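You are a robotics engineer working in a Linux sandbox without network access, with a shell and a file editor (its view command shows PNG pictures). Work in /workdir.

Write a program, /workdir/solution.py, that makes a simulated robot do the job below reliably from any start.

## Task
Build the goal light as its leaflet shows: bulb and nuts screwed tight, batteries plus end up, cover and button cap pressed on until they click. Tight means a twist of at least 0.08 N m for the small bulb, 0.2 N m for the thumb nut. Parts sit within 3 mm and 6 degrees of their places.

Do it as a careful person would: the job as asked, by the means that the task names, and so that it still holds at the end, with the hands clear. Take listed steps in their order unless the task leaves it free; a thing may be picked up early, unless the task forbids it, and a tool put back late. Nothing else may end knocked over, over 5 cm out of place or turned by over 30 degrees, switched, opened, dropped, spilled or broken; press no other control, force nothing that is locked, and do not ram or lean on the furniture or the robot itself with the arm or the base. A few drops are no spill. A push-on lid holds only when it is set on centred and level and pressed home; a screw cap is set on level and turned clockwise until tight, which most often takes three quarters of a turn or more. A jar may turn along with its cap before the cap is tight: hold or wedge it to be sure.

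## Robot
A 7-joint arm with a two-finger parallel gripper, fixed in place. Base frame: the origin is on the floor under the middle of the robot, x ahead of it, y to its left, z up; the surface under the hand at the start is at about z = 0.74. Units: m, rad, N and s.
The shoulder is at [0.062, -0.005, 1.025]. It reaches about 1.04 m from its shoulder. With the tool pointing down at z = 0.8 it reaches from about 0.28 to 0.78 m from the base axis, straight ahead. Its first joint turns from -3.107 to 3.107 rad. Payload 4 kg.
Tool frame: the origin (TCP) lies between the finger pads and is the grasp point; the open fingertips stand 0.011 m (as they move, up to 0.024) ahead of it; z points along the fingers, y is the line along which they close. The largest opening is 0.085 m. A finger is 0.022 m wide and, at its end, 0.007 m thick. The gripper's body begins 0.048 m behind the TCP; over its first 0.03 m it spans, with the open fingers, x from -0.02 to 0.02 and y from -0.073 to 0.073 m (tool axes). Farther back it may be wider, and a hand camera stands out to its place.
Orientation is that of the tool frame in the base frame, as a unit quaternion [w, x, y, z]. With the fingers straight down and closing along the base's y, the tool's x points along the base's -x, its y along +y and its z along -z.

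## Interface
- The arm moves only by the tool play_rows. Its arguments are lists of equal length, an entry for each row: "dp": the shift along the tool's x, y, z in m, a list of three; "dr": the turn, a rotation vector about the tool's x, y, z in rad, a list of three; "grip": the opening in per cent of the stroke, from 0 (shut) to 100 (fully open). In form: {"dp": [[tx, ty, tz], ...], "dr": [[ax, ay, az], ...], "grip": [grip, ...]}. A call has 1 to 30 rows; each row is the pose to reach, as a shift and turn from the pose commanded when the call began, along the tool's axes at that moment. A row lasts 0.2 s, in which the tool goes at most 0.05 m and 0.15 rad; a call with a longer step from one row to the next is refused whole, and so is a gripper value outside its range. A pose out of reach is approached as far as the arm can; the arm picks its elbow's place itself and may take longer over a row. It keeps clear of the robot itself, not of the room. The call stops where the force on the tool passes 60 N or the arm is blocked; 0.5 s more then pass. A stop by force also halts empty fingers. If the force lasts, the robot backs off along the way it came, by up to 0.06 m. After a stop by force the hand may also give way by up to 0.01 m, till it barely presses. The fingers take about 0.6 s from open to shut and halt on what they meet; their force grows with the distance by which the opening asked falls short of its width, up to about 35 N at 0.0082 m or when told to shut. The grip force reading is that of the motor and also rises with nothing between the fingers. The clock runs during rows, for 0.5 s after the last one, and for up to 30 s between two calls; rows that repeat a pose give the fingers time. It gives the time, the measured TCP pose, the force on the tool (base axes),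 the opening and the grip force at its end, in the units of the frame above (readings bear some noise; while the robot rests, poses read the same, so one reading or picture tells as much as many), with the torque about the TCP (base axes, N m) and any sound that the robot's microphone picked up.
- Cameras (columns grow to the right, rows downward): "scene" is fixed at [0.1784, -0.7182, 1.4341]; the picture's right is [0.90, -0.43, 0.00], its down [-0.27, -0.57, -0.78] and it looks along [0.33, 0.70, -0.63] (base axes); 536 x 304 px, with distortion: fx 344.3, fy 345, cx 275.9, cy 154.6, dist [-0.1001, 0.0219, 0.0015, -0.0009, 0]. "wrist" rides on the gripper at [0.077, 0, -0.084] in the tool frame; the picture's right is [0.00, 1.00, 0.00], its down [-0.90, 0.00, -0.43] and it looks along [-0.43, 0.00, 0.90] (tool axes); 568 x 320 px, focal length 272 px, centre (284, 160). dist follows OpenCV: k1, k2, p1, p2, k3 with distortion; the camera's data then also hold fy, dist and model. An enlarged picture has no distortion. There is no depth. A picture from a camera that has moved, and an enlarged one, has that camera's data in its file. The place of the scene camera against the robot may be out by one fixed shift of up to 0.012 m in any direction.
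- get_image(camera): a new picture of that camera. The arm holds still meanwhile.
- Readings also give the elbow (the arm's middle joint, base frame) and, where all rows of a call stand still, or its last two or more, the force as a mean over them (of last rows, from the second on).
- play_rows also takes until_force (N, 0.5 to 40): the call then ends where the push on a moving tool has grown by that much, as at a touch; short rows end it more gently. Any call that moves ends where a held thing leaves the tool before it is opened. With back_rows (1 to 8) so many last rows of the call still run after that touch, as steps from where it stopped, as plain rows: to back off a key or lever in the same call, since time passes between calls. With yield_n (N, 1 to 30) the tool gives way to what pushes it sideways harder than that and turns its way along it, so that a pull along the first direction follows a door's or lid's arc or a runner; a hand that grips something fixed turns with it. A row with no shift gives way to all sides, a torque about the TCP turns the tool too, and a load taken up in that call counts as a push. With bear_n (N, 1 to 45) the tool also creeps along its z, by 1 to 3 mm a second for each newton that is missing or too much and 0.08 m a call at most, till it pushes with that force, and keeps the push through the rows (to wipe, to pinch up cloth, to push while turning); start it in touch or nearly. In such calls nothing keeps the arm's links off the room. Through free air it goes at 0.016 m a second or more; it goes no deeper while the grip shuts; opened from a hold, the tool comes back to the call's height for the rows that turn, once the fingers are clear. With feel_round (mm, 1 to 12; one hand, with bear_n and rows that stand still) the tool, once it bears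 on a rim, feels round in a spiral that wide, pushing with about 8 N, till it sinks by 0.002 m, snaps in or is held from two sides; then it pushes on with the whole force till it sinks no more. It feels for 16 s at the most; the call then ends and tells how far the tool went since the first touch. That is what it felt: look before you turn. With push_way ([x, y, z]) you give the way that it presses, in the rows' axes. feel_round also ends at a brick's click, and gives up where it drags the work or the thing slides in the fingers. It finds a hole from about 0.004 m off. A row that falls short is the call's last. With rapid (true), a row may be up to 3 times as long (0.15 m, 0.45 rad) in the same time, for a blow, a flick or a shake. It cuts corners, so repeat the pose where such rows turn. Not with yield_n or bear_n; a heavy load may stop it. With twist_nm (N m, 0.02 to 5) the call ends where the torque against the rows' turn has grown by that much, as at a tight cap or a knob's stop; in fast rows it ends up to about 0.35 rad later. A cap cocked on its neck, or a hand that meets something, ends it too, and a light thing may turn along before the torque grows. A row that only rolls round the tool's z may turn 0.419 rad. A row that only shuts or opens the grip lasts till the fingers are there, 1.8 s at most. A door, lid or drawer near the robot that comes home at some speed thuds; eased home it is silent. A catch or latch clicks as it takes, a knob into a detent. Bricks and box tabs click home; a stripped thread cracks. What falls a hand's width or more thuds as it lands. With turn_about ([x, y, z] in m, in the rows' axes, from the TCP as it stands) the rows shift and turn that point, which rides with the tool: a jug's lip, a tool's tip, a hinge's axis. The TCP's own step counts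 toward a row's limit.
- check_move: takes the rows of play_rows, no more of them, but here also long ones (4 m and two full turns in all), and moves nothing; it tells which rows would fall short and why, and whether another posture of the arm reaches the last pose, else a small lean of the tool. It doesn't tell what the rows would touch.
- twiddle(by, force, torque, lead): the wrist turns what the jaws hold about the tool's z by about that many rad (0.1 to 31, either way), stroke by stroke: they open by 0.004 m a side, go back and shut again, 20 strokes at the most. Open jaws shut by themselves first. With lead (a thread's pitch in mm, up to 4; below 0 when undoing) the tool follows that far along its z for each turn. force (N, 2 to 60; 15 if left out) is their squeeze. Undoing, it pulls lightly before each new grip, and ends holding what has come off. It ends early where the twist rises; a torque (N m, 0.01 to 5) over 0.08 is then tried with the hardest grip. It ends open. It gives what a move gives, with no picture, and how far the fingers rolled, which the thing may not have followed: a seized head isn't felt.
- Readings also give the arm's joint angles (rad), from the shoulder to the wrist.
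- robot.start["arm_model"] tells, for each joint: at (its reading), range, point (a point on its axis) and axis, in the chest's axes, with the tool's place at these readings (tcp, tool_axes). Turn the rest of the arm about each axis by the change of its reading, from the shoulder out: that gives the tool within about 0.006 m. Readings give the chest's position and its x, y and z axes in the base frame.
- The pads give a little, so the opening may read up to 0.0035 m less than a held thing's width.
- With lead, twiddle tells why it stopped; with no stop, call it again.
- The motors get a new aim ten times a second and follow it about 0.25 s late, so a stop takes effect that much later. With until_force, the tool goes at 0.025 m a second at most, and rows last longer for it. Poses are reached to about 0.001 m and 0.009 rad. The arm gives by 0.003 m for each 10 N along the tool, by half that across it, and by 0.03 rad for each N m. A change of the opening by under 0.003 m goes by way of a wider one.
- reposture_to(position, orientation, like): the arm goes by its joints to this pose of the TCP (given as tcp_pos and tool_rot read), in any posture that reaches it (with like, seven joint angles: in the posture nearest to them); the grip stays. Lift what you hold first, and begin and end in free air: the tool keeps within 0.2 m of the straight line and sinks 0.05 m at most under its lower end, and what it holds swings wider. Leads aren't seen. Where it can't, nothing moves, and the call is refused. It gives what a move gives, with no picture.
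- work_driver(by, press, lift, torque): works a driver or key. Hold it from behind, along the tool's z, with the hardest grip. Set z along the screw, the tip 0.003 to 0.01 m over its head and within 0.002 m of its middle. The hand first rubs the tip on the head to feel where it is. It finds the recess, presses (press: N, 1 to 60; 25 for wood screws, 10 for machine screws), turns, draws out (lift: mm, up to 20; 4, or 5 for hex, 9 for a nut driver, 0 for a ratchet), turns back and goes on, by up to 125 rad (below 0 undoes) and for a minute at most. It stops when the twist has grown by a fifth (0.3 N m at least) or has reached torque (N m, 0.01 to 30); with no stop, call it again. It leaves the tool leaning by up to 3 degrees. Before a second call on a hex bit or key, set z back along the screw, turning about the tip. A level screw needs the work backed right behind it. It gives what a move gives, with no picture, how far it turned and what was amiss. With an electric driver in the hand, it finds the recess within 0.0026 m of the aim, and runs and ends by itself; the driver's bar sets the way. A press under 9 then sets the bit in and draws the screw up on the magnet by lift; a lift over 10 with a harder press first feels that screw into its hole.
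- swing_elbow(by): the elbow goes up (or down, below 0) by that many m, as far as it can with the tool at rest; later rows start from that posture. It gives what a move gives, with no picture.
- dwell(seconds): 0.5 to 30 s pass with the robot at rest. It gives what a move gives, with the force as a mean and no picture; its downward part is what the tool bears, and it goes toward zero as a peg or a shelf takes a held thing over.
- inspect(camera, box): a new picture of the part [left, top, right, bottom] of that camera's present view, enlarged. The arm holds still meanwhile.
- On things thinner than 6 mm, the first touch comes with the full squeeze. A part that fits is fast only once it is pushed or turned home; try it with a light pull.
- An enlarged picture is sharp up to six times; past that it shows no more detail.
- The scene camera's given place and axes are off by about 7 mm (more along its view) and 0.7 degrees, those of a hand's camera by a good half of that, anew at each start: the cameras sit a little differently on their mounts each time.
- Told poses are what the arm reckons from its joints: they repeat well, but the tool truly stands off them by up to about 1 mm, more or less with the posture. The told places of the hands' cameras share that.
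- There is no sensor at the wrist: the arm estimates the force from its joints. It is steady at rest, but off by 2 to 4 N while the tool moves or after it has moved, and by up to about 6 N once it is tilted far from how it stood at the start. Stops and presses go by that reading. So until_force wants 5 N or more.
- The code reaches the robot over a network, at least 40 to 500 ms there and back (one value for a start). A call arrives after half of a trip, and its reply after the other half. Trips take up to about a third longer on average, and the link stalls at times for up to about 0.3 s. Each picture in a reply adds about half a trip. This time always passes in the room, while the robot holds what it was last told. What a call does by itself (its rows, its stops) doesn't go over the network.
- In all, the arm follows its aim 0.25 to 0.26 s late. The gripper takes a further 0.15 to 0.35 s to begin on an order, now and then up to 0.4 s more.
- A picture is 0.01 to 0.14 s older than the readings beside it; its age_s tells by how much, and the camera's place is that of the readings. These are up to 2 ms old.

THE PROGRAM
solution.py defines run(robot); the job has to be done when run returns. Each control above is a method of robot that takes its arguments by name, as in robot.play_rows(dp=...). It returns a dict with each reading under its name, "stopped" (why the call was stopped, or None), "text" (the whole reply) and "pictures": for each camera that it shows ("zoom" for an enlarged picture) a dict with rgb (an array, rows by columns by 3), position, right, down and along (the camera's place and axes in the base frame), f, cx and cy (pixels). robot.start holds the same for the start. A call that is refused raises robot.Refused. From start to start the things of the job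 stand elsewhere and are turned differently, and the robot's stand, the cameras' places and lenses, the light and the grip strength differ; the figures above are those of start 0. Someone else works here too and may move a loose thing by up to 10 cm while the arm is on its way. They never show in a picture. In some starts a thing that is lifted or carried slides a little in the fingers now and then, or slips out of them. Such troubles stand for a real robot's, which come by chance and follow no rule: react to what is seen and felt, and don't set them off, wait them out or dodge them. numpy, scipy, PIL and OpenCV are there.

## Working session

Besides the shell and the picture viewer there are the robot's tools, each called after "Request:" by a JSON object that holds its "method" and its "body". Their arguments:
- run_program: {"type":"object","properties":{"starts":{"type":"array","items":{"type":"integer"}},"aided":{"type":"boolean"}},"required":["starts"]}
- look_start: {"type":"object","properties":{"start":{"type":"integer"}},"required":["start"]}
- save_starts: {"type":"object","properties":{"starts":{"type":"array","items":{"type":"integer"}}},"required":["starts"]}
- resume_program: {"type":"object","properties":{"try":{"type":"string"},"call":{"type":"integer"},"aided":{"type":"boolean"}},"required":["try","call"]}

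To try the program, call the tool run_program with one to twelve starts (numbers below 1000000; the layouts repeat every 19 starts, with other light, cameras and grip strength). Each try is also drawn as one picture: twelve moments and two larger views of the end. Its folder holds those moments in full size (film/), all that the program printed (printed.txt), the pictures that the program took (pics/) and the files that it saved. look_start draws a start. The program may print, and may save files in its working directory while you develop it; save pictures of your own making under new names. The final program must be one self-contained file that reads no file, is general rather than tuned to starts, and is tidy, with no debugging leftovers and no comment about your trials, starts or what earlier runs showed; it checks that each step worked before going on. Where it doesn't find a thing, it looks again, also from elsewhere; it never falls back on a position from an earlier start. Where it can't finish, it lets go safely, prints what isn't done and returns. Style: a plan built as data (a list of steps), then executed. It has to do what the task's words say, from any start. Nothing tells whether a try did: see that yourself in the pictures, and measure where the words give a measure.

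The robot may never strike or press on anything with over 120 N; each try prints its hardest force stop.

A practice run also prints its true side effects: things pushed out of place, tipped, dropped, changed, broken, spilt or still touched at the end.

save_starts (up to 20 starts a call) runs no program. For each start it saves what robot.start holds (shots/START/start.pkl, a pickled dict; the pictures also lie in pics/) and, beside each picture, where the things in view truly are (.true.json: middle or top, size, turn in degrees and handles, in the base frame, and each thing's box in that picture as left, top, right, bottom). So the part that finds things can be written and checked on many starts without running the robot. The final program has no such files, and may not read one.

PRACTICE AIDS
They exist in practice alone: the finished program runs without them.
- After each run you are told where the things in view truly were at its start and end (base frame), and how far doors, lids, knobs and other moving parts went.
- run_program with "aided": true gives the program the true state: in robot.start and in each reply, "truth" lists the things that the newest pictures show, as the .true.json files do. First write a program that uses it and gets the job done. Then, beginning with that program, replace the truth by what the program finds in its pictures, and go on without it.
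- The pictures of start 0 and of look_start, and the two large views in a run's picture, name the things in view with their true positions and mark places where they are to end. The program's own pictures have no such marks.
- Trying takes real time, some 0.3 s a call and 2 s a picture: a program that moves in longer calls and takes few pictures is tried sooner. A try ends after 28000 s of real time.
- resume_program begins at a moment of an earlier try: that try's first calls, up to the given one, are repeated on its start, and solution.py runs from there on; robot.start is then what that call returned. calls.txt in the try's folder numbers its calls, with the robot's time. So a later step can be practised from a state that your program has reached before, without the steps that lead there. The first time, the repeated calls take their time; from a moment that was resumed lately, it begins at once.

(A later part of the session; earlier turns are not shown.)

View /workdir/view/a.png

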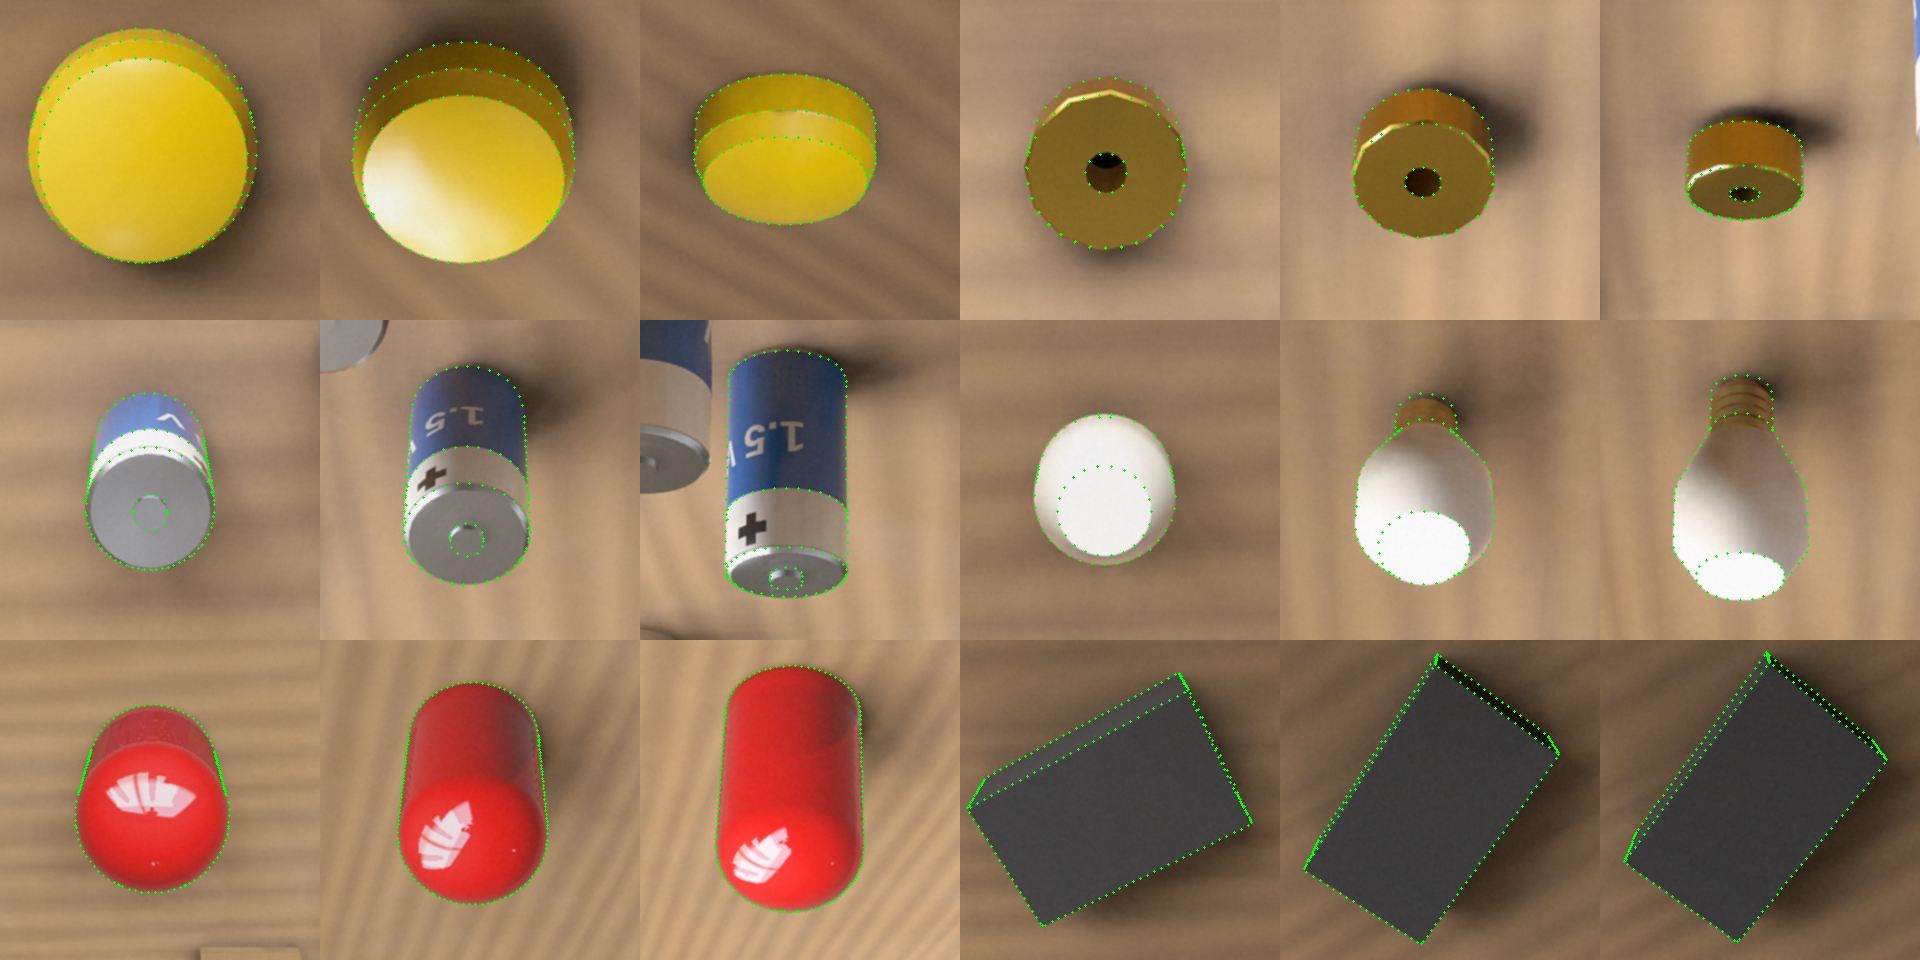

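```bash
cd /workdir; wc -l src/*; cat src/a_geometry.py src/b_parts.py
```

```text
  194 src/a_geometry.py
  103 src/b_parts.py
  151 src/c_arm.py
  186 src/d_vision.py
  634 total
"""Builds the goal light: bulb, reflector, lens, guard, nuts, batteries, cover, button cap.

Everything is found with the hand camera: colour proposes where a thing may be, and an edge
model of the thing confirms and measures it. Lengths are in millimetres, angles in radians,
and poses are 4 x 4 matrices in the robot's base frame.
"""
from dataclasses import dataclass
from itertools import product
from math import atan2, ceil, pi

import cv2
import numpy as np
from numpy.linalg import inv, norm
from scipy.spatial.transform import Rotation

TABLE = 740.0
UP = np.array([0.0, 0.0, 1.0])
DOWN = np.diag([-1.0, 1.0, -1.0])


class Mishap(Exception):
    """Something went wrong that a fresh look and another attempt may put right."""


# ---------------------------------------------------------------- poses

def turn(*vector):
    return Rotation.from_rotvec(vector).as_matrix()


def rotvec(matrix):
    return Rotation.from_matrix(matrix[:3, :3]).as_rotvec()


def pose(place=(0, 0, 0), axes=np.eye(3)):
    result = np.eye(4)
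    result[:3, :3], result[:3, 3] = axes, place
    return result


def apply(frame, points):
    return np.asarray(points, float) @ frame[:3, :3].T + frame[:3, 3]


def shifted(frame, shift):
    return pose(shift) @ frame


def raised(frame, height):
    return shifted(frame, height * UP)


def turned(frame, rotation, pivot):
    return pose(pivot - rotation @ pivot, rotation) @ frame


def wrap(angle, period=2 * pi):
    return (angle + period / 2) % period - period / 2


def heading(frame):
    return atan2(frame[1, 0], frame[0, 0])


def slant(frame):
    """The angle between a thing's own axis and the vertical."""
    return np.arccos(np.clip(frame[2, 2], -1, 1))


def apart(a, b):
    return norm(a[:2, 3] - b[:2, 3])


def hand_axes(yaw, lean=0.0):
    """Fingers down; yaw pi puts the camera on the +x side, and a lean tips the fingers that way."""
    return turn(0, 0, yaw) @ turn(0, lean, 0) @ DOWN


def split(frame):
    """A hand pose as its tilt (a level rotation vector) and its yaw."""
    axis = np.cross(-UP, frame[:3, 2])
    tilt = axis * atan2(norm(axis), -frame[2, 2]) / max(norm(axis), 1e-9)
    return tilt, heading(turn(*-tilt) @ frame[:3, :3] @ DOWN)


def ramp(value, low, high):
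    return np.clip((value - low) / (high - low), 0, 1)


# ---------------------------------------------------------------- shapes
# An edge is an array with a row for each of its points: the place, then the tangent.

SPACING = 2.5
SKIN = 0.5


def arc(radius, z, at=(0, 0), start=0.0, stop=2 * pi):
    count = max(10, int(radius * (stop - start) / SPACING))
    a = start + (np.arange(count) + 0.5) / count * (stop - start)
    return np.column_stack([at[0] + radius * np.cos(a), at[1] + radius * np.sin(a), z + 0 * a,
                            -np.sin(a), np.cos(a), 0 * a])


def line(start, stop, spacing=SPACING):
    way = np.subtract(stop, start)
    count = max(2, int(norm(way) / spacing))
    places = start + np.outer((np.arange(count) + 0.5) / count, way)
    return np.hstack([places, np.tile(way / norm(way), (count, 1))])


def rectangle(x0, x1, y0, y1, z, spacing=SPACING):
    corners = [(x0, y0, z), (x1, y0, z), (x1, y1, z), (x0, y1, z)]
    return np.vstack([line(corners[i - 1], corners[i], spacing) for i in range(4)])


class Block:
    def __init__(self, x0, x1, y0, y1, z0, z1):
        self.low, self.high = np.array([x0, y0, z0], float), np.array([x1, y1, z1], float)
        self.corners = np.array(list(product(*zip(self.low, self.high))))

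    def holds(self, points):
        return ((points > self.low + SKIN) & (points < self.high - SKIN)).all(-1)

    def distance(self, points):
        """How far points lie outside the block; below zero inside it."""
        out = np.maximum(self.low - points, points - self.high)
        return norm(np.maximum(out, 0), axis=-1) + np.minimum(out.max(-1), 0)

    def edges(self):
        return np.vstack([line(a, b) for a, b in product(self.corners, repeat=2)
                          if (a != b).sum() == 1 and (a <= b).all()])

    def silhouette(self, eye):
        return np.empty((0, 6))


class Lathe:
    """A body of revolution, given by (radius, height) from the bottom up."""

    def __init__(self, *profile, bore=0.0, at=(0, 0), half=False):
        self.r, self.z = np.array([(0, profile[0][1]), *profile, (0, profile[-1][1])], float).T
        self.bore, self.at, self.half = bore, np.array([*at, 0.0]), half
        self.corners = np.vstack([arc(r, z, at)[:, :3] for r, z in profile])

    def holds(self, points):
        x, y, z = np.moveaxis(points - self.at, -1, 0)
        r = np.hypot(x, y)
        inside = (z > self.z[0] + SKIN) & (z < self.z[-1] - SKIN)
        inside &= r < np.interp(z, self.z[1:-1], self.r[1:-1]) - SKIN
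        if self.bore:
            inside &= r > self.bore + SKIN
        return inside & (y > 0) if self.half else inside

    def silhouette(self, eye):
        x, y, z = eye - self.at
        away, bearing = max(np.hypot(x, y), 1e-6), atan2(y, x)
        out, up = np.diff(self.z), -np.diff(self.r)
        offset = out * self.r[:-1] + up * (self.z[:-1] - z)
        edges = [np.empty((0, 6))]
        for i in range(1, len(out)):
            rim = arc(self.r[i], self.z[i])
            towards = rim[:, :2] @ (x, y) / self.r[i]
            faces = out[i - 1:i + 1, None] * towards > offset[i - 1:i + 1, None]
            edges.append(rim[faces[0] != faces[1]])
            if abs(offset[i]) < out[i] * away:
                spread = np.arccos(offset[i] / (out[i] * away))
                for a in (bearing - spread, bearing + spread):
                    edges.append(line(*[(self.r[j] * np.cos(a), self.r[j] * np.sin(a), self.z[j])
                                        for j in (i, i + 1)]))
        edges = np.vstack(edges)
        return (edges[edges[:, 1] > 0] if self.half else edges) + [*self.at, 0, 0, 0]


class Shape:
    """Solids, which hide what is behind them and have a silhouette, and fixed edges."""

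    def __init__(self, solids, *edges):
        self.solids, self.fixed = solids, np.vstack(edges)
        self.corners = np.vstack([solid.corners for solid in solids])
        self.box = Block(*np.column_stack([self.corners.min(0), self.corners.max(0)]).ravel())
        self.middle = (self.box.low + self.box.high) / 2
        self.height = self.box.high[2]
        self.radius = norm(self.corners[:, :2], axis=1).max()

    def edges(self, eye):
        return np.vstack([self.fixed] + [solid.silhouette(eye) for solid in self.solids])

    def holds(self, points):
        inside = self.box.holds(points)
        near = points[inside]
        inside[inside] = np.any([solid.holds(near) for solid in self.solids], 0)
        return inside


# ---------------------------------------------------------------- the kit
# A part's origin is the middle of its underside; the base's lies on the table under the socket.

STUDS = ((0, 70), (0, -70))
CELLS = ((30, -125.5), (30, -158.5))
HOLDER = (30, -142)
BUTTON = (-32, -142)
PLATE = 28.0

BASE_SHAPE = Shape(
    [Block(-60, 60, -185, 90, 0, PLATE - 2.5), Block(-58, 58, -183, 88, 0, PLATE),
     Block(10.25, 49.75, -176.75, -107.25, PLATE, 58),
     Lathe((15.5, PLATE), (15.5, 44)), Lathe((32.6, PLATE), (32.6, 35), bore=29.8),
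     Lathe((12, PLATE), (12, 32), at=BUTTON), Lathe((5, 32), (5, 40.5), at=BUTTON),
     *[Lathe((3, PLATE), (3, 38.5), (2, 39.5), at=at) for at in STUDS]],
    rectangle(-60, 60, -185, 90, PLATE - 2.5, 7), rectangle(10.25, 49.75, -176.75, -107.25, 58),
    arc(15.5, 44), arc(12, 32, BUTTON), *[arc(14.3, 58, at) for at in CELLS])

BULB_SHAPE = Shape([Lathe((6.7, 0), (6.7, 11.5), (14, 28), (14, 40), (9, 48))], arc(6.7, 11.5))

REFLECTOR_SHAPE = Shape(
    [Lathe((23.5, 0), (23.5, 12), bore=15.9), Lathe((23.5, 12), (23.5, 56), bore=21.4, half=True)],
    arc(15.9, 12), arc(23.5, 12), arc(23.5, 56, stop=pi), arc(21.4, 56, stop=pi),
    *[line((x, 0, 12), (x, 0, 56)) for x in (-23.5, -21.4, 21.4, 23.5)])

LENS_SHAPE = Shape(
    [Lathe((29, 0), *[(29 * np.cos(a), 69 + 23 * np.sin(a)) for a in np.linspace(0, 1.45, 8)])],
    arc(29, 0))

GUARD_SHAPE = Shape(
    [Lathe((42, 0), (42, 3.5), bore=33.6), Lathe((12, 96), (12, 115), (10, 117)),
     *[Lathe((11, 0), (11, 3.5), at=(x, 0)) for x in (-70, 70)],
     Block(-70, -38, -8, 8, 0, 3.5), Block(38, 70, -8, 8, 0, 3.5)],
    arc(33.6, 3.5), *[arc(3.4, 3.5, (x, 0)) for x in (-70, 70)],
    *[line((42 * s, y, 3.5), (62 * s, y, 3.5)) for s in (-1, 1) for y in (-8, 8)])

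NUT_SHAPE = Shape([Lathe((9, 0), (9, 4), (12.8, 4), (12.8, 14.3), (12.1, 15))],
                  arc(3, 15), arc(12.5, 14.6))

BATTERY_SHAPE = Shape([Lathe((13.1, 0), (13.1, 47), (12, 48.2)), Lathe((4, 48.2), (4, 50))],
                      arc(12.6, 47.6))

COVER_BLOCK = Block(-38.3, 38.3, -23.2, 23.2, 0, 37)
COVER_SHAPE = Shape([COVER_BLOCK], COVER_BLOCK.edges())

CAP_SHAPE = Shape([Lathe((18, 0), (20, 3.5), (20, 13), (18, 18))], arc(18, 18))

REST_SHAPE = Shape([Block(-25, 25, -25, 25, 0, 18)], rectangle(-25, 25, -25, 25, 18), arc(7.5, 18))


@dataclass(frozen=True, eq=False)
class Kind:
    name: str
    shape: Shape
    cues: tuple = ()         # (colour, height, inner radius, outer radius, weight) seen from above
    count: int = 1
    period: float = 0.0      # the turn after which it looks the same; 0 for a round thing
    width: float = 0.0       # between the fingers
    tips: float = 0.0        # height of the fingertips above its underside
    yaws: tuple = ()         # yaws of the hand against it that suit the seat; none: any does
    squeeze: float = 12.0    # how far the fingers are told to close past its width


BASE = Kind("base", BASE_SHAPE, period=2 * pi)
BULB = Kind("bulb", BULB_SHAPE, width=28, tips=22, squeeze=6,
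            cues=(("pale", 38, 0, 11, 1), ("foreign", 38, 24, 30, -1), ("blue", 15, 0, 22, -4)))
REFLECTOR = Kind("reflector", REFLECTOR_SHAPE, period=2 * pi, width=47, tips=10, yaws=(1.5 * pi,),
                 cues=(("pale", 12, 16, 23, 1), ("pale", 56, 20, 25, 1), ("foreign", 12, 40, 48, -1)))
LENS = Kind("lens", LENS_SHAPE, width=58, tips=32,
            cues=(("red", 60, 0, 24, 1), ("red", 60, 55, 65, -1)))
GUARD = Kind("guard", GUARD_SHAPE, period=pi, width=24, tips=103, yaws=(0.5 * pi, 1.5 * pi),
             cues=(("pale", 3, 35, 41, 1.3), ("foreign", 3, 50, 58, -1)))
NUT = Kind("thumb nut", NUT_SHAPE, count=2, width=25.7, tips=3,
           cues=(("yellow", 14, 4, 11, 0.5), ("foreign", 14, 4, 11, 0.5), ("foreign", 14, 17, 22, -1)))
BATTERY = Kind("battery", BATTERY_SHAPE, count=2, width=26, tips=33,
               cues=(("grey", 48, 0, 10, 0.7), ("blue", 15, 0, 22, 3), ("foreign", 48, 26, 32, -1)))
COVER = Kind("battery cover", COVER_SHAPE, period=pi, width=46.6, tips=14, yaws=(0, pi),
             cues=(("black", 37, 0, 22, 1), ("black", 37, 50, 58, -1)))
CAP = Kind("button cap", CAP_SHAPE, width=40, tips=4,
           cues=(("yellow", 17, 0, 17, 0.6), ("foreign", 17, 0, 17, 0.4), ("foreign", 17, 26, 32, -1)))
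REST = Kind("bulb rest", REST_SHAPE, period=pi / 2,
            cues=(("bright", 18, 11, 23, 1), ("grey", 18, 11, 23, -1), ("bright", 18, 38, 44, -1)))
LOOSE_KINDS = (BULB, REFLECTOR, LENS, GUARD, NUT, BATTERY, COVER, CAP, REST)


@dataclass(eq=False)
class Thing:
    kind: Kind
    pose: np.ndarray

    @property
    def shape(self):
        return self.kind.shape

    @property
    def middle(self):
        return apply(self.pose, self.shape.middle)

    @property
    def corners(self):
        return apply(self.pose, self.shape.corners)
```

```bash
cd /workdir; cat src/c_arm.py src/d_vision.py; cat tools/load.py; ls tools view runs 2>/dev/null
```

```text
# ---------------------------------------------------------------- the arm

SHOULDER = np.array([60.0, 0.0, 1025.0])
UPPER_ARM, FOREARM, WRIST = 421.0, 314.0, 309.5
STROKE = 85.2
CAMERA = pose((77, 0, -84), np.array([[0, 1, 0], [-0.9022, 0, -0.4313], [-0.4313, 0, 0.9022]]).T)
FRAME = np.array([568, 320])
FOCAL = 272.0


def fingertip(opening):
    """How far the fingertips stand ahead of the tool's origin."""
    return np.interp(opening, (0, 28, 47, 58, 68, 85), (23.8, 23.7, 21.4, 19.4, 16.6, 10.8))


def fingers(opening, back):
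    """Both fingers with their links as blocks in the tool frame, cut off at the depth `back`."""
    inner, tip = opening / 2, fingertip(opening)
    sections = ((11, inner, inner + 8, tip), (13, inner, inner + 14, tip - 17),
                (19.5, inner, min(inner + 33, 73), tip - 40))
    return [Block(-x, x, *sorted((side * y0, side * y1)), back, z)
            for x, y0, y1, z in sections for side in (-1, 1)]


def hand(opening):
    """The whole hand as blocks in the tool frame, drawn out backwards along its approach."""
    housing = ((20, 20, 66, -48), (38, 38, 66, -72), (56, 0, 15, -78), (-58, 98, 15, -68),
               (46, 86, 48, -118))
    return fingers(opening, -300) + [Block(-a, b, -y, y, -300, z) for a, b, y, z in housing]


def azimuth(frame):
    return atan2(frame[1, 3] - SHOULDER[1], frame[0, 3] - SHOULDER[0])


def roll(frame):
    """About what the last joint reads at this hand pose."""
    return wrap(split(frame)[1] - azimuth(frame) - pi)


def overreach(frame):
    """By how much the wrist would have to lie beyond a comfortably stretched arm."""
    return norm(apply(frame, (0, 0, -WRIST)) - SHOULDER) - 718


def reachable(frame):
    wrist = apply(frame, (0, 0, -WRIST)) - SHOULDER
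    span = norm(wrist)
    if overreach(frame) > 0 or span < 290 or abs(roll(frame)) > 2.8:
        return False
    along = wrist / span
    above = UP - along * along[2]
    foot = (span ** 2 + UPPER_ARM ** 2 - FOREARM ** 2) / (2 * span)
    elbow = foot * along + np.sqrt(UPPER_ARM ** 2 - foot ** 2) * above / norm(above)
    return (wrist - elbow) @ frame[:3, 2] / FOREARM > np.cos(1.98)


def within_reach(frame):
    """The same pose, drawn in towards the robot as far as need be."""
    inwards = -np.array([np.cos(azimuth(frame)), np.sin(azimuth(frame)), 0])
    for _ in range(60):
        if overreach(frame) > 0:
            frame = shifted(frame, 4 * inwards)
    return frame


def path(start, goal, pace):
    """Poses from start to goal, at most `pace` apart, that turn the way the last joint allows."""
    tilts = split(start)[0], split(goal)[0]
    yaws = [azimuth(frame) + pi + roll(frame) for frame in (start, goal)]
    if abs(wrap(yaws[1] - yaws[0])) < 0.2 < abs(yaws[1] - yaws[0]):
        yaws[1] = yaws[0] + wrap(yaws[1] - yaws[0])
    angle = np.hypot(yaws[1] - yaws[0], norm(tilts[1] - tilts[0]))
    count = max(1, ceil(norm(goal[:3, 3] - start[:3, 3]) / pace), ceil(angle / 0.135))
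    return [pose((1 - s) * start[:3, 3] + s * goal[:3, 3],
                 turn(*((1 - s) * tilts[0] + s * tilts[1])) @ hand_axes((1 - s) * yaws[0] + s * yaws[1]))
            for s in np.arange(1, count + 1) / count]


class Arm:
    """Moves by poses in the base frame and keeps track of the pose last commanded."""

    def __init__(self, robot):
        self.robot = robot
        self.sounds = []
        self.read(robot.start)
        self.aim, self.grip = self.pose, self.opening

    def read(self, reply):
        w, x, y, z = reply["tool_rot"]
        self.pose = pose(1000 * np.array(reply["tcp_pos"]), Rotation.from_quat((x, y, z, w)).as_matrix())
        self.opening = 1000 * reply["opening"]
        self.joints = reply["joint angles"]
        self.sounds += [row for row in reply["text"].splitlines() if row.startswith("heard")]
        return reply["stopped"] or ""

    def play(self, poses, grips=None, **options):
        """Runs the poses as rows and returns why they stopped, if they did."""
        grips = grips or [self.grip] * len(poses)
        for first in range(0, len(poses), 30):
            rows = [inv(self.aim) @ frame for frame in poses[first:first + 30]]
            openings = np.clip(grips[first:first + 30], 0, STROKE)
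            stopped = self.read(self.robot.play_rows(
                dp=[(row[:3, 3] / 1000).tolist() for row in rows],
                dr=[rotvec(row).tolist() for row in rows],
                grip=(100 * (openings / STROKE)).tolist(), **options))
            start, self.aim, self.grip = self.aim, self.aim @ rows[-1], openings[-1]
            if "on the row's line" in stopped:
                way = self.aim[:3, 3] - start[:3, 3]
                self.aim = shifted(self.aim, way * (way @ (self.pose - self.aim)[:3, 3]) / (way @ way))
            elif stopped or norm((self.pose - self.aim)[:3, 3]) > 12:
                self.aim = self.pose
                return stopped or "fell short"
            if stopped:
                return stopped
        return ""

    def move(self, goal, pace=42.0, grip=None):
        """A move through free air."""
        poses = path(self.aim, goal, pace) + [goal]
        stopped = self.play(poses, None if grip is None else [grip] * len(poses))
        error = inv(self.aim) @ self.pose
        if stopped or norm(error[:3, 3]) > 4:
            self.aim = self.pose
            raise Mishap(f"a move was cut short ({stopped or 'fell short'})")
        self.aim = self.aim @ pose(0.25 * error[:3, 3], turn(*0.25 * rotvec(error)))

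    def touch(self, goal, force=6.0, pace=3.0):
        """A slow straight move that ends at a touch; returns whether there was one."""
        stopped = self.play(path(self.aim, goal, pace), until_force=force)
        if stopped and "force" not in stopped:
            raise Mishap(f"a move was cut short ({stopped})")
        return bool(stopped)

        self.play([self.aim], [opening])

    def twiddle(self, **options):
        stopped = self.read(self.robot.twiddle(**options))
        self.aim, self.grip = self.pose, self.opening
        return stopped

    def reposture(self, goal):
        """Goes to the goal by the joints, ending with the elbow straight above the arm."""
        x, y, z, w = Rotation.from_matrix(goal[:3, :3]).as_quat()
        self.read(self.robot.reposture_to(
            position=(goal[:3, 3] / 1000).tolist(), orientation=[w, x, y, z],
            like=[azimuth(goal), 0.4, 0, 1.4, 0, 1.3, roll(goal)]))
        self.aim = goal if norm((goal - self.pose)[:3, 3]) < 3 else self.pose


# ---------------------------------------------------------------- pictures

class Camera:
    """The hand camera, with the error of its mount and the table's colour as it sees it."""

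    def __init__(self, arm):
        self.arm = arm
        self.mount = np.eye(4)
        self.wood = None

    def look(self, points=None):
        """A picture, enlarged round the points if there are any."""
        if points is None:
            picture = self.arm.robot.get_image(camera="wrist")["pictures"]["wrist"]
        else:
            local = apply(inv(self.arm.pose @ CAMERA), points)
            pixels = FRAME / 2 + FOCAL * local[:, :2] / np.maximum(local[:, 2:], 20)
            low, high = np.clip([pixels.min(0) - 6, pixels.max(0) + 6], 0, FRAME)
            half = FRAME / 2 * np.clip(((high - low) / FRAME).max(), 0.2, 1)
            middle = np.clip((low + high) / 2, half, FRAME - half)
            box = np.rint([*(middle - half), *(middle + half)]).astype(int).tolist()
            picture = self.arm.robot.inspect(camera="wrist", box=box)["pictures"]["zoom"]
        return View(self, picture, self.arm.pose, self.arm.opening)


class View:
    def __init__(self, camera, picture, tool, opening):
        self.camera, self.tool = camera, tool
        axes = np.column_stack([picture[name] for name in ("right", "down", "along")])
        self.told = pose(1000 * np.array(picture["position"]), Rotation.from_matrix(axes).as_matrix())
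        self.focal, self.centre = picture["f"], np.array([picture["cx"], picture["cy"]]) - 0.5
        self.image = cv2.GaussianBlur(picture["rgb"].astype(np.float32), (0, 0), 0.8)
        self.fields, self.shares = {}, None
        self.clear = np.ones(self.image.shape[:2], np.float32)
        for block in fingers(opening, -52):
            self.hide(apply(tool, block.corners), 1.0)

    @property
    def pose(self):
        return self.told @ self.camera.mount

    def project(self, points):
        local = apply(inv(self.pose), points)
        return self.centre + self.focal * local[..., :2] / np.maximum(local[..., 2:], 5)

    def scale(self, point):
        """Pixels to the millimetre at this point."""
        return self.focal / max(apply(inv(self.pose), point)[2], 30)

    def hide(self, points, margin):
        """Leaves out the part of the picture that these points enclose."""
        hull = cv2.convexHull(np.rint(self.project(points)).astype(np.int32))
        cv2.fillConvexPoly(self.clear, hull, 0)
        cv2.polylines(self.clear, [hull], True, 0, 1 + int(2 * margin * self.scale(points.mean(0))))

    def sample(self, layer, pixels):
        pixels = pixels.astype(np.float32).reshape(-1, pixels.shape[-2], 2)
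        return cv2.remap(layer, pixels, None, cv2.INTER_LINEAR)

    def shows(self, points):
        return self.sample(self.clear, self.project(np.atleast_2d(points)))[0] > 0.99

    def contour(self, thing, others=()):
        """The points of a thing's edges that are in sight, their pixels and their normals there."""
        eye = self.pose[:3, 3]
        edges = thing.shape.edges(apply(inv(thing.pose), eye))
        points, tangents = apply(thing.pose, edges[:, :3]), edges[:, 3:] @ thing.pose[:3, :3].T
        seen = self.shows(points)
        rays = (eye - points[seen]) / norm(eye - points[seen], axis=1, keepdims=True)
        trail = points[seen, None] + rays[:, None] * np.r_[0:30:1.5, 30:130:3][:, None]
        seen[seen] = ~np.any([body.shape.holds(apply(inv(body.pose), trail)).any(1)
                              for body in (thing, *others)], 0)
        pixels = self.project(points[seen])
        along = self.project(points[seen] + 0.1 * tangents[seen]) - pixels
        normals = along[:, ::-1] * (-1, 1) / np.maximum(norm(along, axis=1, keepdims=True), 1e-9)
        return points[seen], pixels, normals

    def field(self, blur):
        """At each pixel the doubled direction of the edge there, of length 1 where it is clear."""
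        blur = max(0.5, round(2 * blur) / 2)
        if blur not in self.fields:
            image = cv2.GaussianBlur(self.image, (0, 0), blur)
            gain = 2.5 * np.hypot(blur, 1.2) / 8 / (image.mean(2, keepdims=True) + 25)
            dx, dy = (gain * cv2.Sobel(image, -1, *order) for order in ((1, 0), (0, 1)))
            xx, yy, xy = (dx * dx).sum(2), (dy * dy).sum(2), (dx * dy).sum(2)
            field = np.dstack([xx - yy, 2 * xy]) / (xx + yy + 0.1 ** 2)[..., None]
            self.fields[blur] = (field * self.clear[..., None]).astype(np.float32)
        return self.fields[blur]

    def edge_offsets(self, pixels, normals, window):
        """How far along its normal the nearest strong edge lies from each pixel, and if one does."""
        steps = np.arange(-window - 1, window + 1.1, 0.5)
        across = pixels[:, None] + steps[:, None] * normals[:, None]
        tangents = normals[:, None, ::-1] * (-1, 1)
        profile = sum(self.sample(self.image, across + s * tangents) for s in (-1.5, 0, 1.5)) / 3
        slope = norm(profile[:, 2:] - profile[:, :-2], axis=2)
        before, here, after, steps = slope[:, :-2], slope[:, 1:-1], slope[:, 2:], steps[2:-2]
        merit = here * ((here > before) & (here >= after)) * np.exp(-0.85 * (steps / window) ** 2)
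        best = np.arange(len(pixels)), merit.argmax(1)
        bend = np.minimum(before[best] - 2 * here[best] + after[best], -1e-6)
        offsets = steps[best[1]] + np.clip(0.25 * (before[best] - after[best]) / bend, -0.5, 0.5)
        found = merit[best] > 1 + 0.012 * profile.mean((1, 2))
        return offsets, found & (self.sample(self.clear, pixels + offsets[:, None] * normals)[0] > 0.99)

    def chroma(self):
        level = np.log(self.image + 4)
        return level[..., :2] - level[..., 1:], level.mean(2)

    def colour(self, name):
        """How much each pixel is of this colour, from 0 to 1."""
        if self.shares is None:
            chroma, level = self.chroma()
            warm, gold = np.moveaxis(chroma, 2, 0)
            odd = ramp(norm(chroma - self.camera.wood, axis=2), 0.11, 0.22)
            table, weight = (cv2.blur((1.001 - odd) * layer, (121, 121)) for layer in (level, 1))
            light = level - table / weight
            grey, bright = ramp(norm(chroma, axis=2), 0.3, 0.15), ramp(light, 0.2, 0.35)
            self.shares = dict(
                foreign=np.maximum(odd, bright), bright=bright, grey=grey,
                pale=grey * ramp(light, -0.6, -0.3), black=grey * ramp(light, -0.1, -0.3),
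                red=ramp(warm, 0.6, 1.0), blue=ramp(warm, -0.15, -0.4),
                yellow=ramp(gold, 0.42, 0.65) * (warm < 0.6),
                purple=ramp(gold, -0.15, -0.3) * ramp(warm, 0.1, 0.2))
        return self.shares[name].astype(np.float32)


def support(views, thing, others=(), grain=0.4, shifts=np.zeros((1, 3))):
    """For each shift of the thing, the share of its contour that the pictures bear out."""
    total, count = np.zeros(len(shifts)), 12
    for view in views:
        points, _, normals = view.contour(thing, others)
        if len(points):
            x, y = normals.T
            field = view.field(grain * view.scale(thing.middle))
            found = view.sample(field, view.project(points + shifts[:, None]))
            total += found[..., 0] @ (x * x - y * y) + found[..., 1] @ (2 * x * y)
            count += len(points)
    return total / count


def search(views, kind, poses, span, others=(), axes=np.eye(3)[:, :2], step=2.0):
    """The best of these poses, each shifted on a grid along two axes."""
    ticks = np.arange(-span, span + 0.1, step)
    shifts = np.array(list(product(ticks, ticks))) @ axes.T
    scores = np.array([support(views, Thing(kind, frame), others, step / 2, shifts) for frame in poses])
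    which, shift = np.unravel_index(scores.argmax(), scores.shape)
    return Thing(kind, shifted(poses[which], shifts[shift]))


def fit(views, thing, freedom, others=(), axes=np.eye(3), reach=2.5, mount=(0,) * 6):
    """Moves the thing till its edges meet those in the pictures, and returns their support.

    `freedom` is how far it may be expected to lie off along and about the axes; `mount` is the
    same for the camera on the hand, which is then corrected as well.
    """
    spread, total = np.array([*freedom, *mount], float), np.zeros(12)
    for window in (reach, reach * 0.6, reach * 0.4, 0.8, 0.6, 0.5):
        rows, offsets, limits = [], [], []
        for view in views:
            points, pixels, normals = view.contour(thing, others)
            if len(points) == 0:
                continue
            width = max(1.5, window * view.scale(thing.middle))
            offset, found = view.edge_offsets(pixels, normals, width)
            local = apply(inv(view.pose), points)
            depthwise = -(normals * (pixels - view.centre)).sum(1)
            pull = np.column_stack([view.focal * normals, depthwise]) / local[:, 2:]
            push = pull @ view.pose[:3, :3].T
            rows.append(np.hstack([push @ axes, np.cross(points - thing.middle, push) @ axes,
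                                   -pull, -np.cross(local, pull)])[found])
            offsets.append(offset[found])
            limits.append(np.full(found.sum(), max(0.5, width / 3)))
        if not rows:
            return 0.0
        rows, offsets, limits = np.vstack(rows) * spread, np.hstack(offsets), np.hstack(limits)
        change = np.zeros(12)
        for _ in range(6):
            weighted = rows.T / (1 + ((offsets - rows @ change) / limits) ** 2) / 4
            change = np.linalg.solve(weighted @ rows + np.eye(12), weighted @ offsets - total)
        total += change
        shift, swing, mount_shift, mount_swing = (change * spread).reshape(4, 3)
        thing.pose = shifted(turned(thing.pose, turn(*axes @ swing), thing.middle), axes @ shift)
        views[0].camera.mount = views[0].camera.mount @ pose(mount_shift, turn(*mount_swing))
    return support(views, thing, others)[0]


import glob,pickle,types
_src=''.join(open(f).read() for f in sorted(glob.glob('/workdir/src/[a-z]_*.py')))
exec(compile(_src,'main','exec'))
np.set_printoptions(suppress=True,precision=2,linewidth=200)
def mkview(cam,item,opening=85):
    n,p,q,c=item[:4]
    return View(cam,c,pose(np.array(p)*1e3,Rotation.from_quat([*q[1:],q[0]]).as_matrix()),item[4] if len(item)>4 else opening)
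def overlay(v,things,others=(),sc=1.5,gamma=0.8,mask=True):
    im=cv2.resize(((v.image/255).clip(0,1)**gamma*255).astype(np.uint8),None,fx=sc,fy=sc,interpolation=cv2.INTER_CUBIC)
    if mask:
        cs,_=cv2.findContours(cv2.resize((v.clear<.5).astype(np.uint8),im.shape[1::-1]),cv2.RETR_LIST,cv2.CHAIN_APPROX_NONE); cv2.drawContours(im,cs,-1,(0,255,255),1)
    for t in things:
        for u in (v.contour(t,[o for o in (*things,*others) if o is not t])[1]+.5)*sc-.5: cv2.circle(im,(int(round(u[0])),int(round(u[1]))),1,(0,255,0),-1)
    return im
def sheet(ims,cols,fn='/workdir/view/a.png'):
    H=max(i.shape[0] for i in ims); W=max(i.shape[1] for i in ims); rows=(len(ims)+cols-1)//cols
    M=np.zeros((rows*H,cols*W,3),np.uint8)
    for k,i in enumerate(ims):
        r,c=divmod(k,cols); M[r*H:r*H+i.shape[0],c*W:c*W+i.shape[1]]=i
    cv2.imwrite(fn,M[:,:,::-1])
runs:
002_start0
003_start0
004_start0
005_start0
006_start0
007_start0
008_start0
009_start13
009_start17
009_start6
010_start0
011_start0
012_start0
013_start0
014_start0
014_start6

tools:
cal0.py
cal1.py
cal2.py
cal3.py
chk1.py
dims.py
dims2.py
dims3.py
dump.py
exhead.py
exlib.py
geo.py
load.py
lst.py
mont.py
sheet.py

view:
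a.png
b.png
c
mount0.pkl
sheet0.png
sheet1.png
sheet2.png
```

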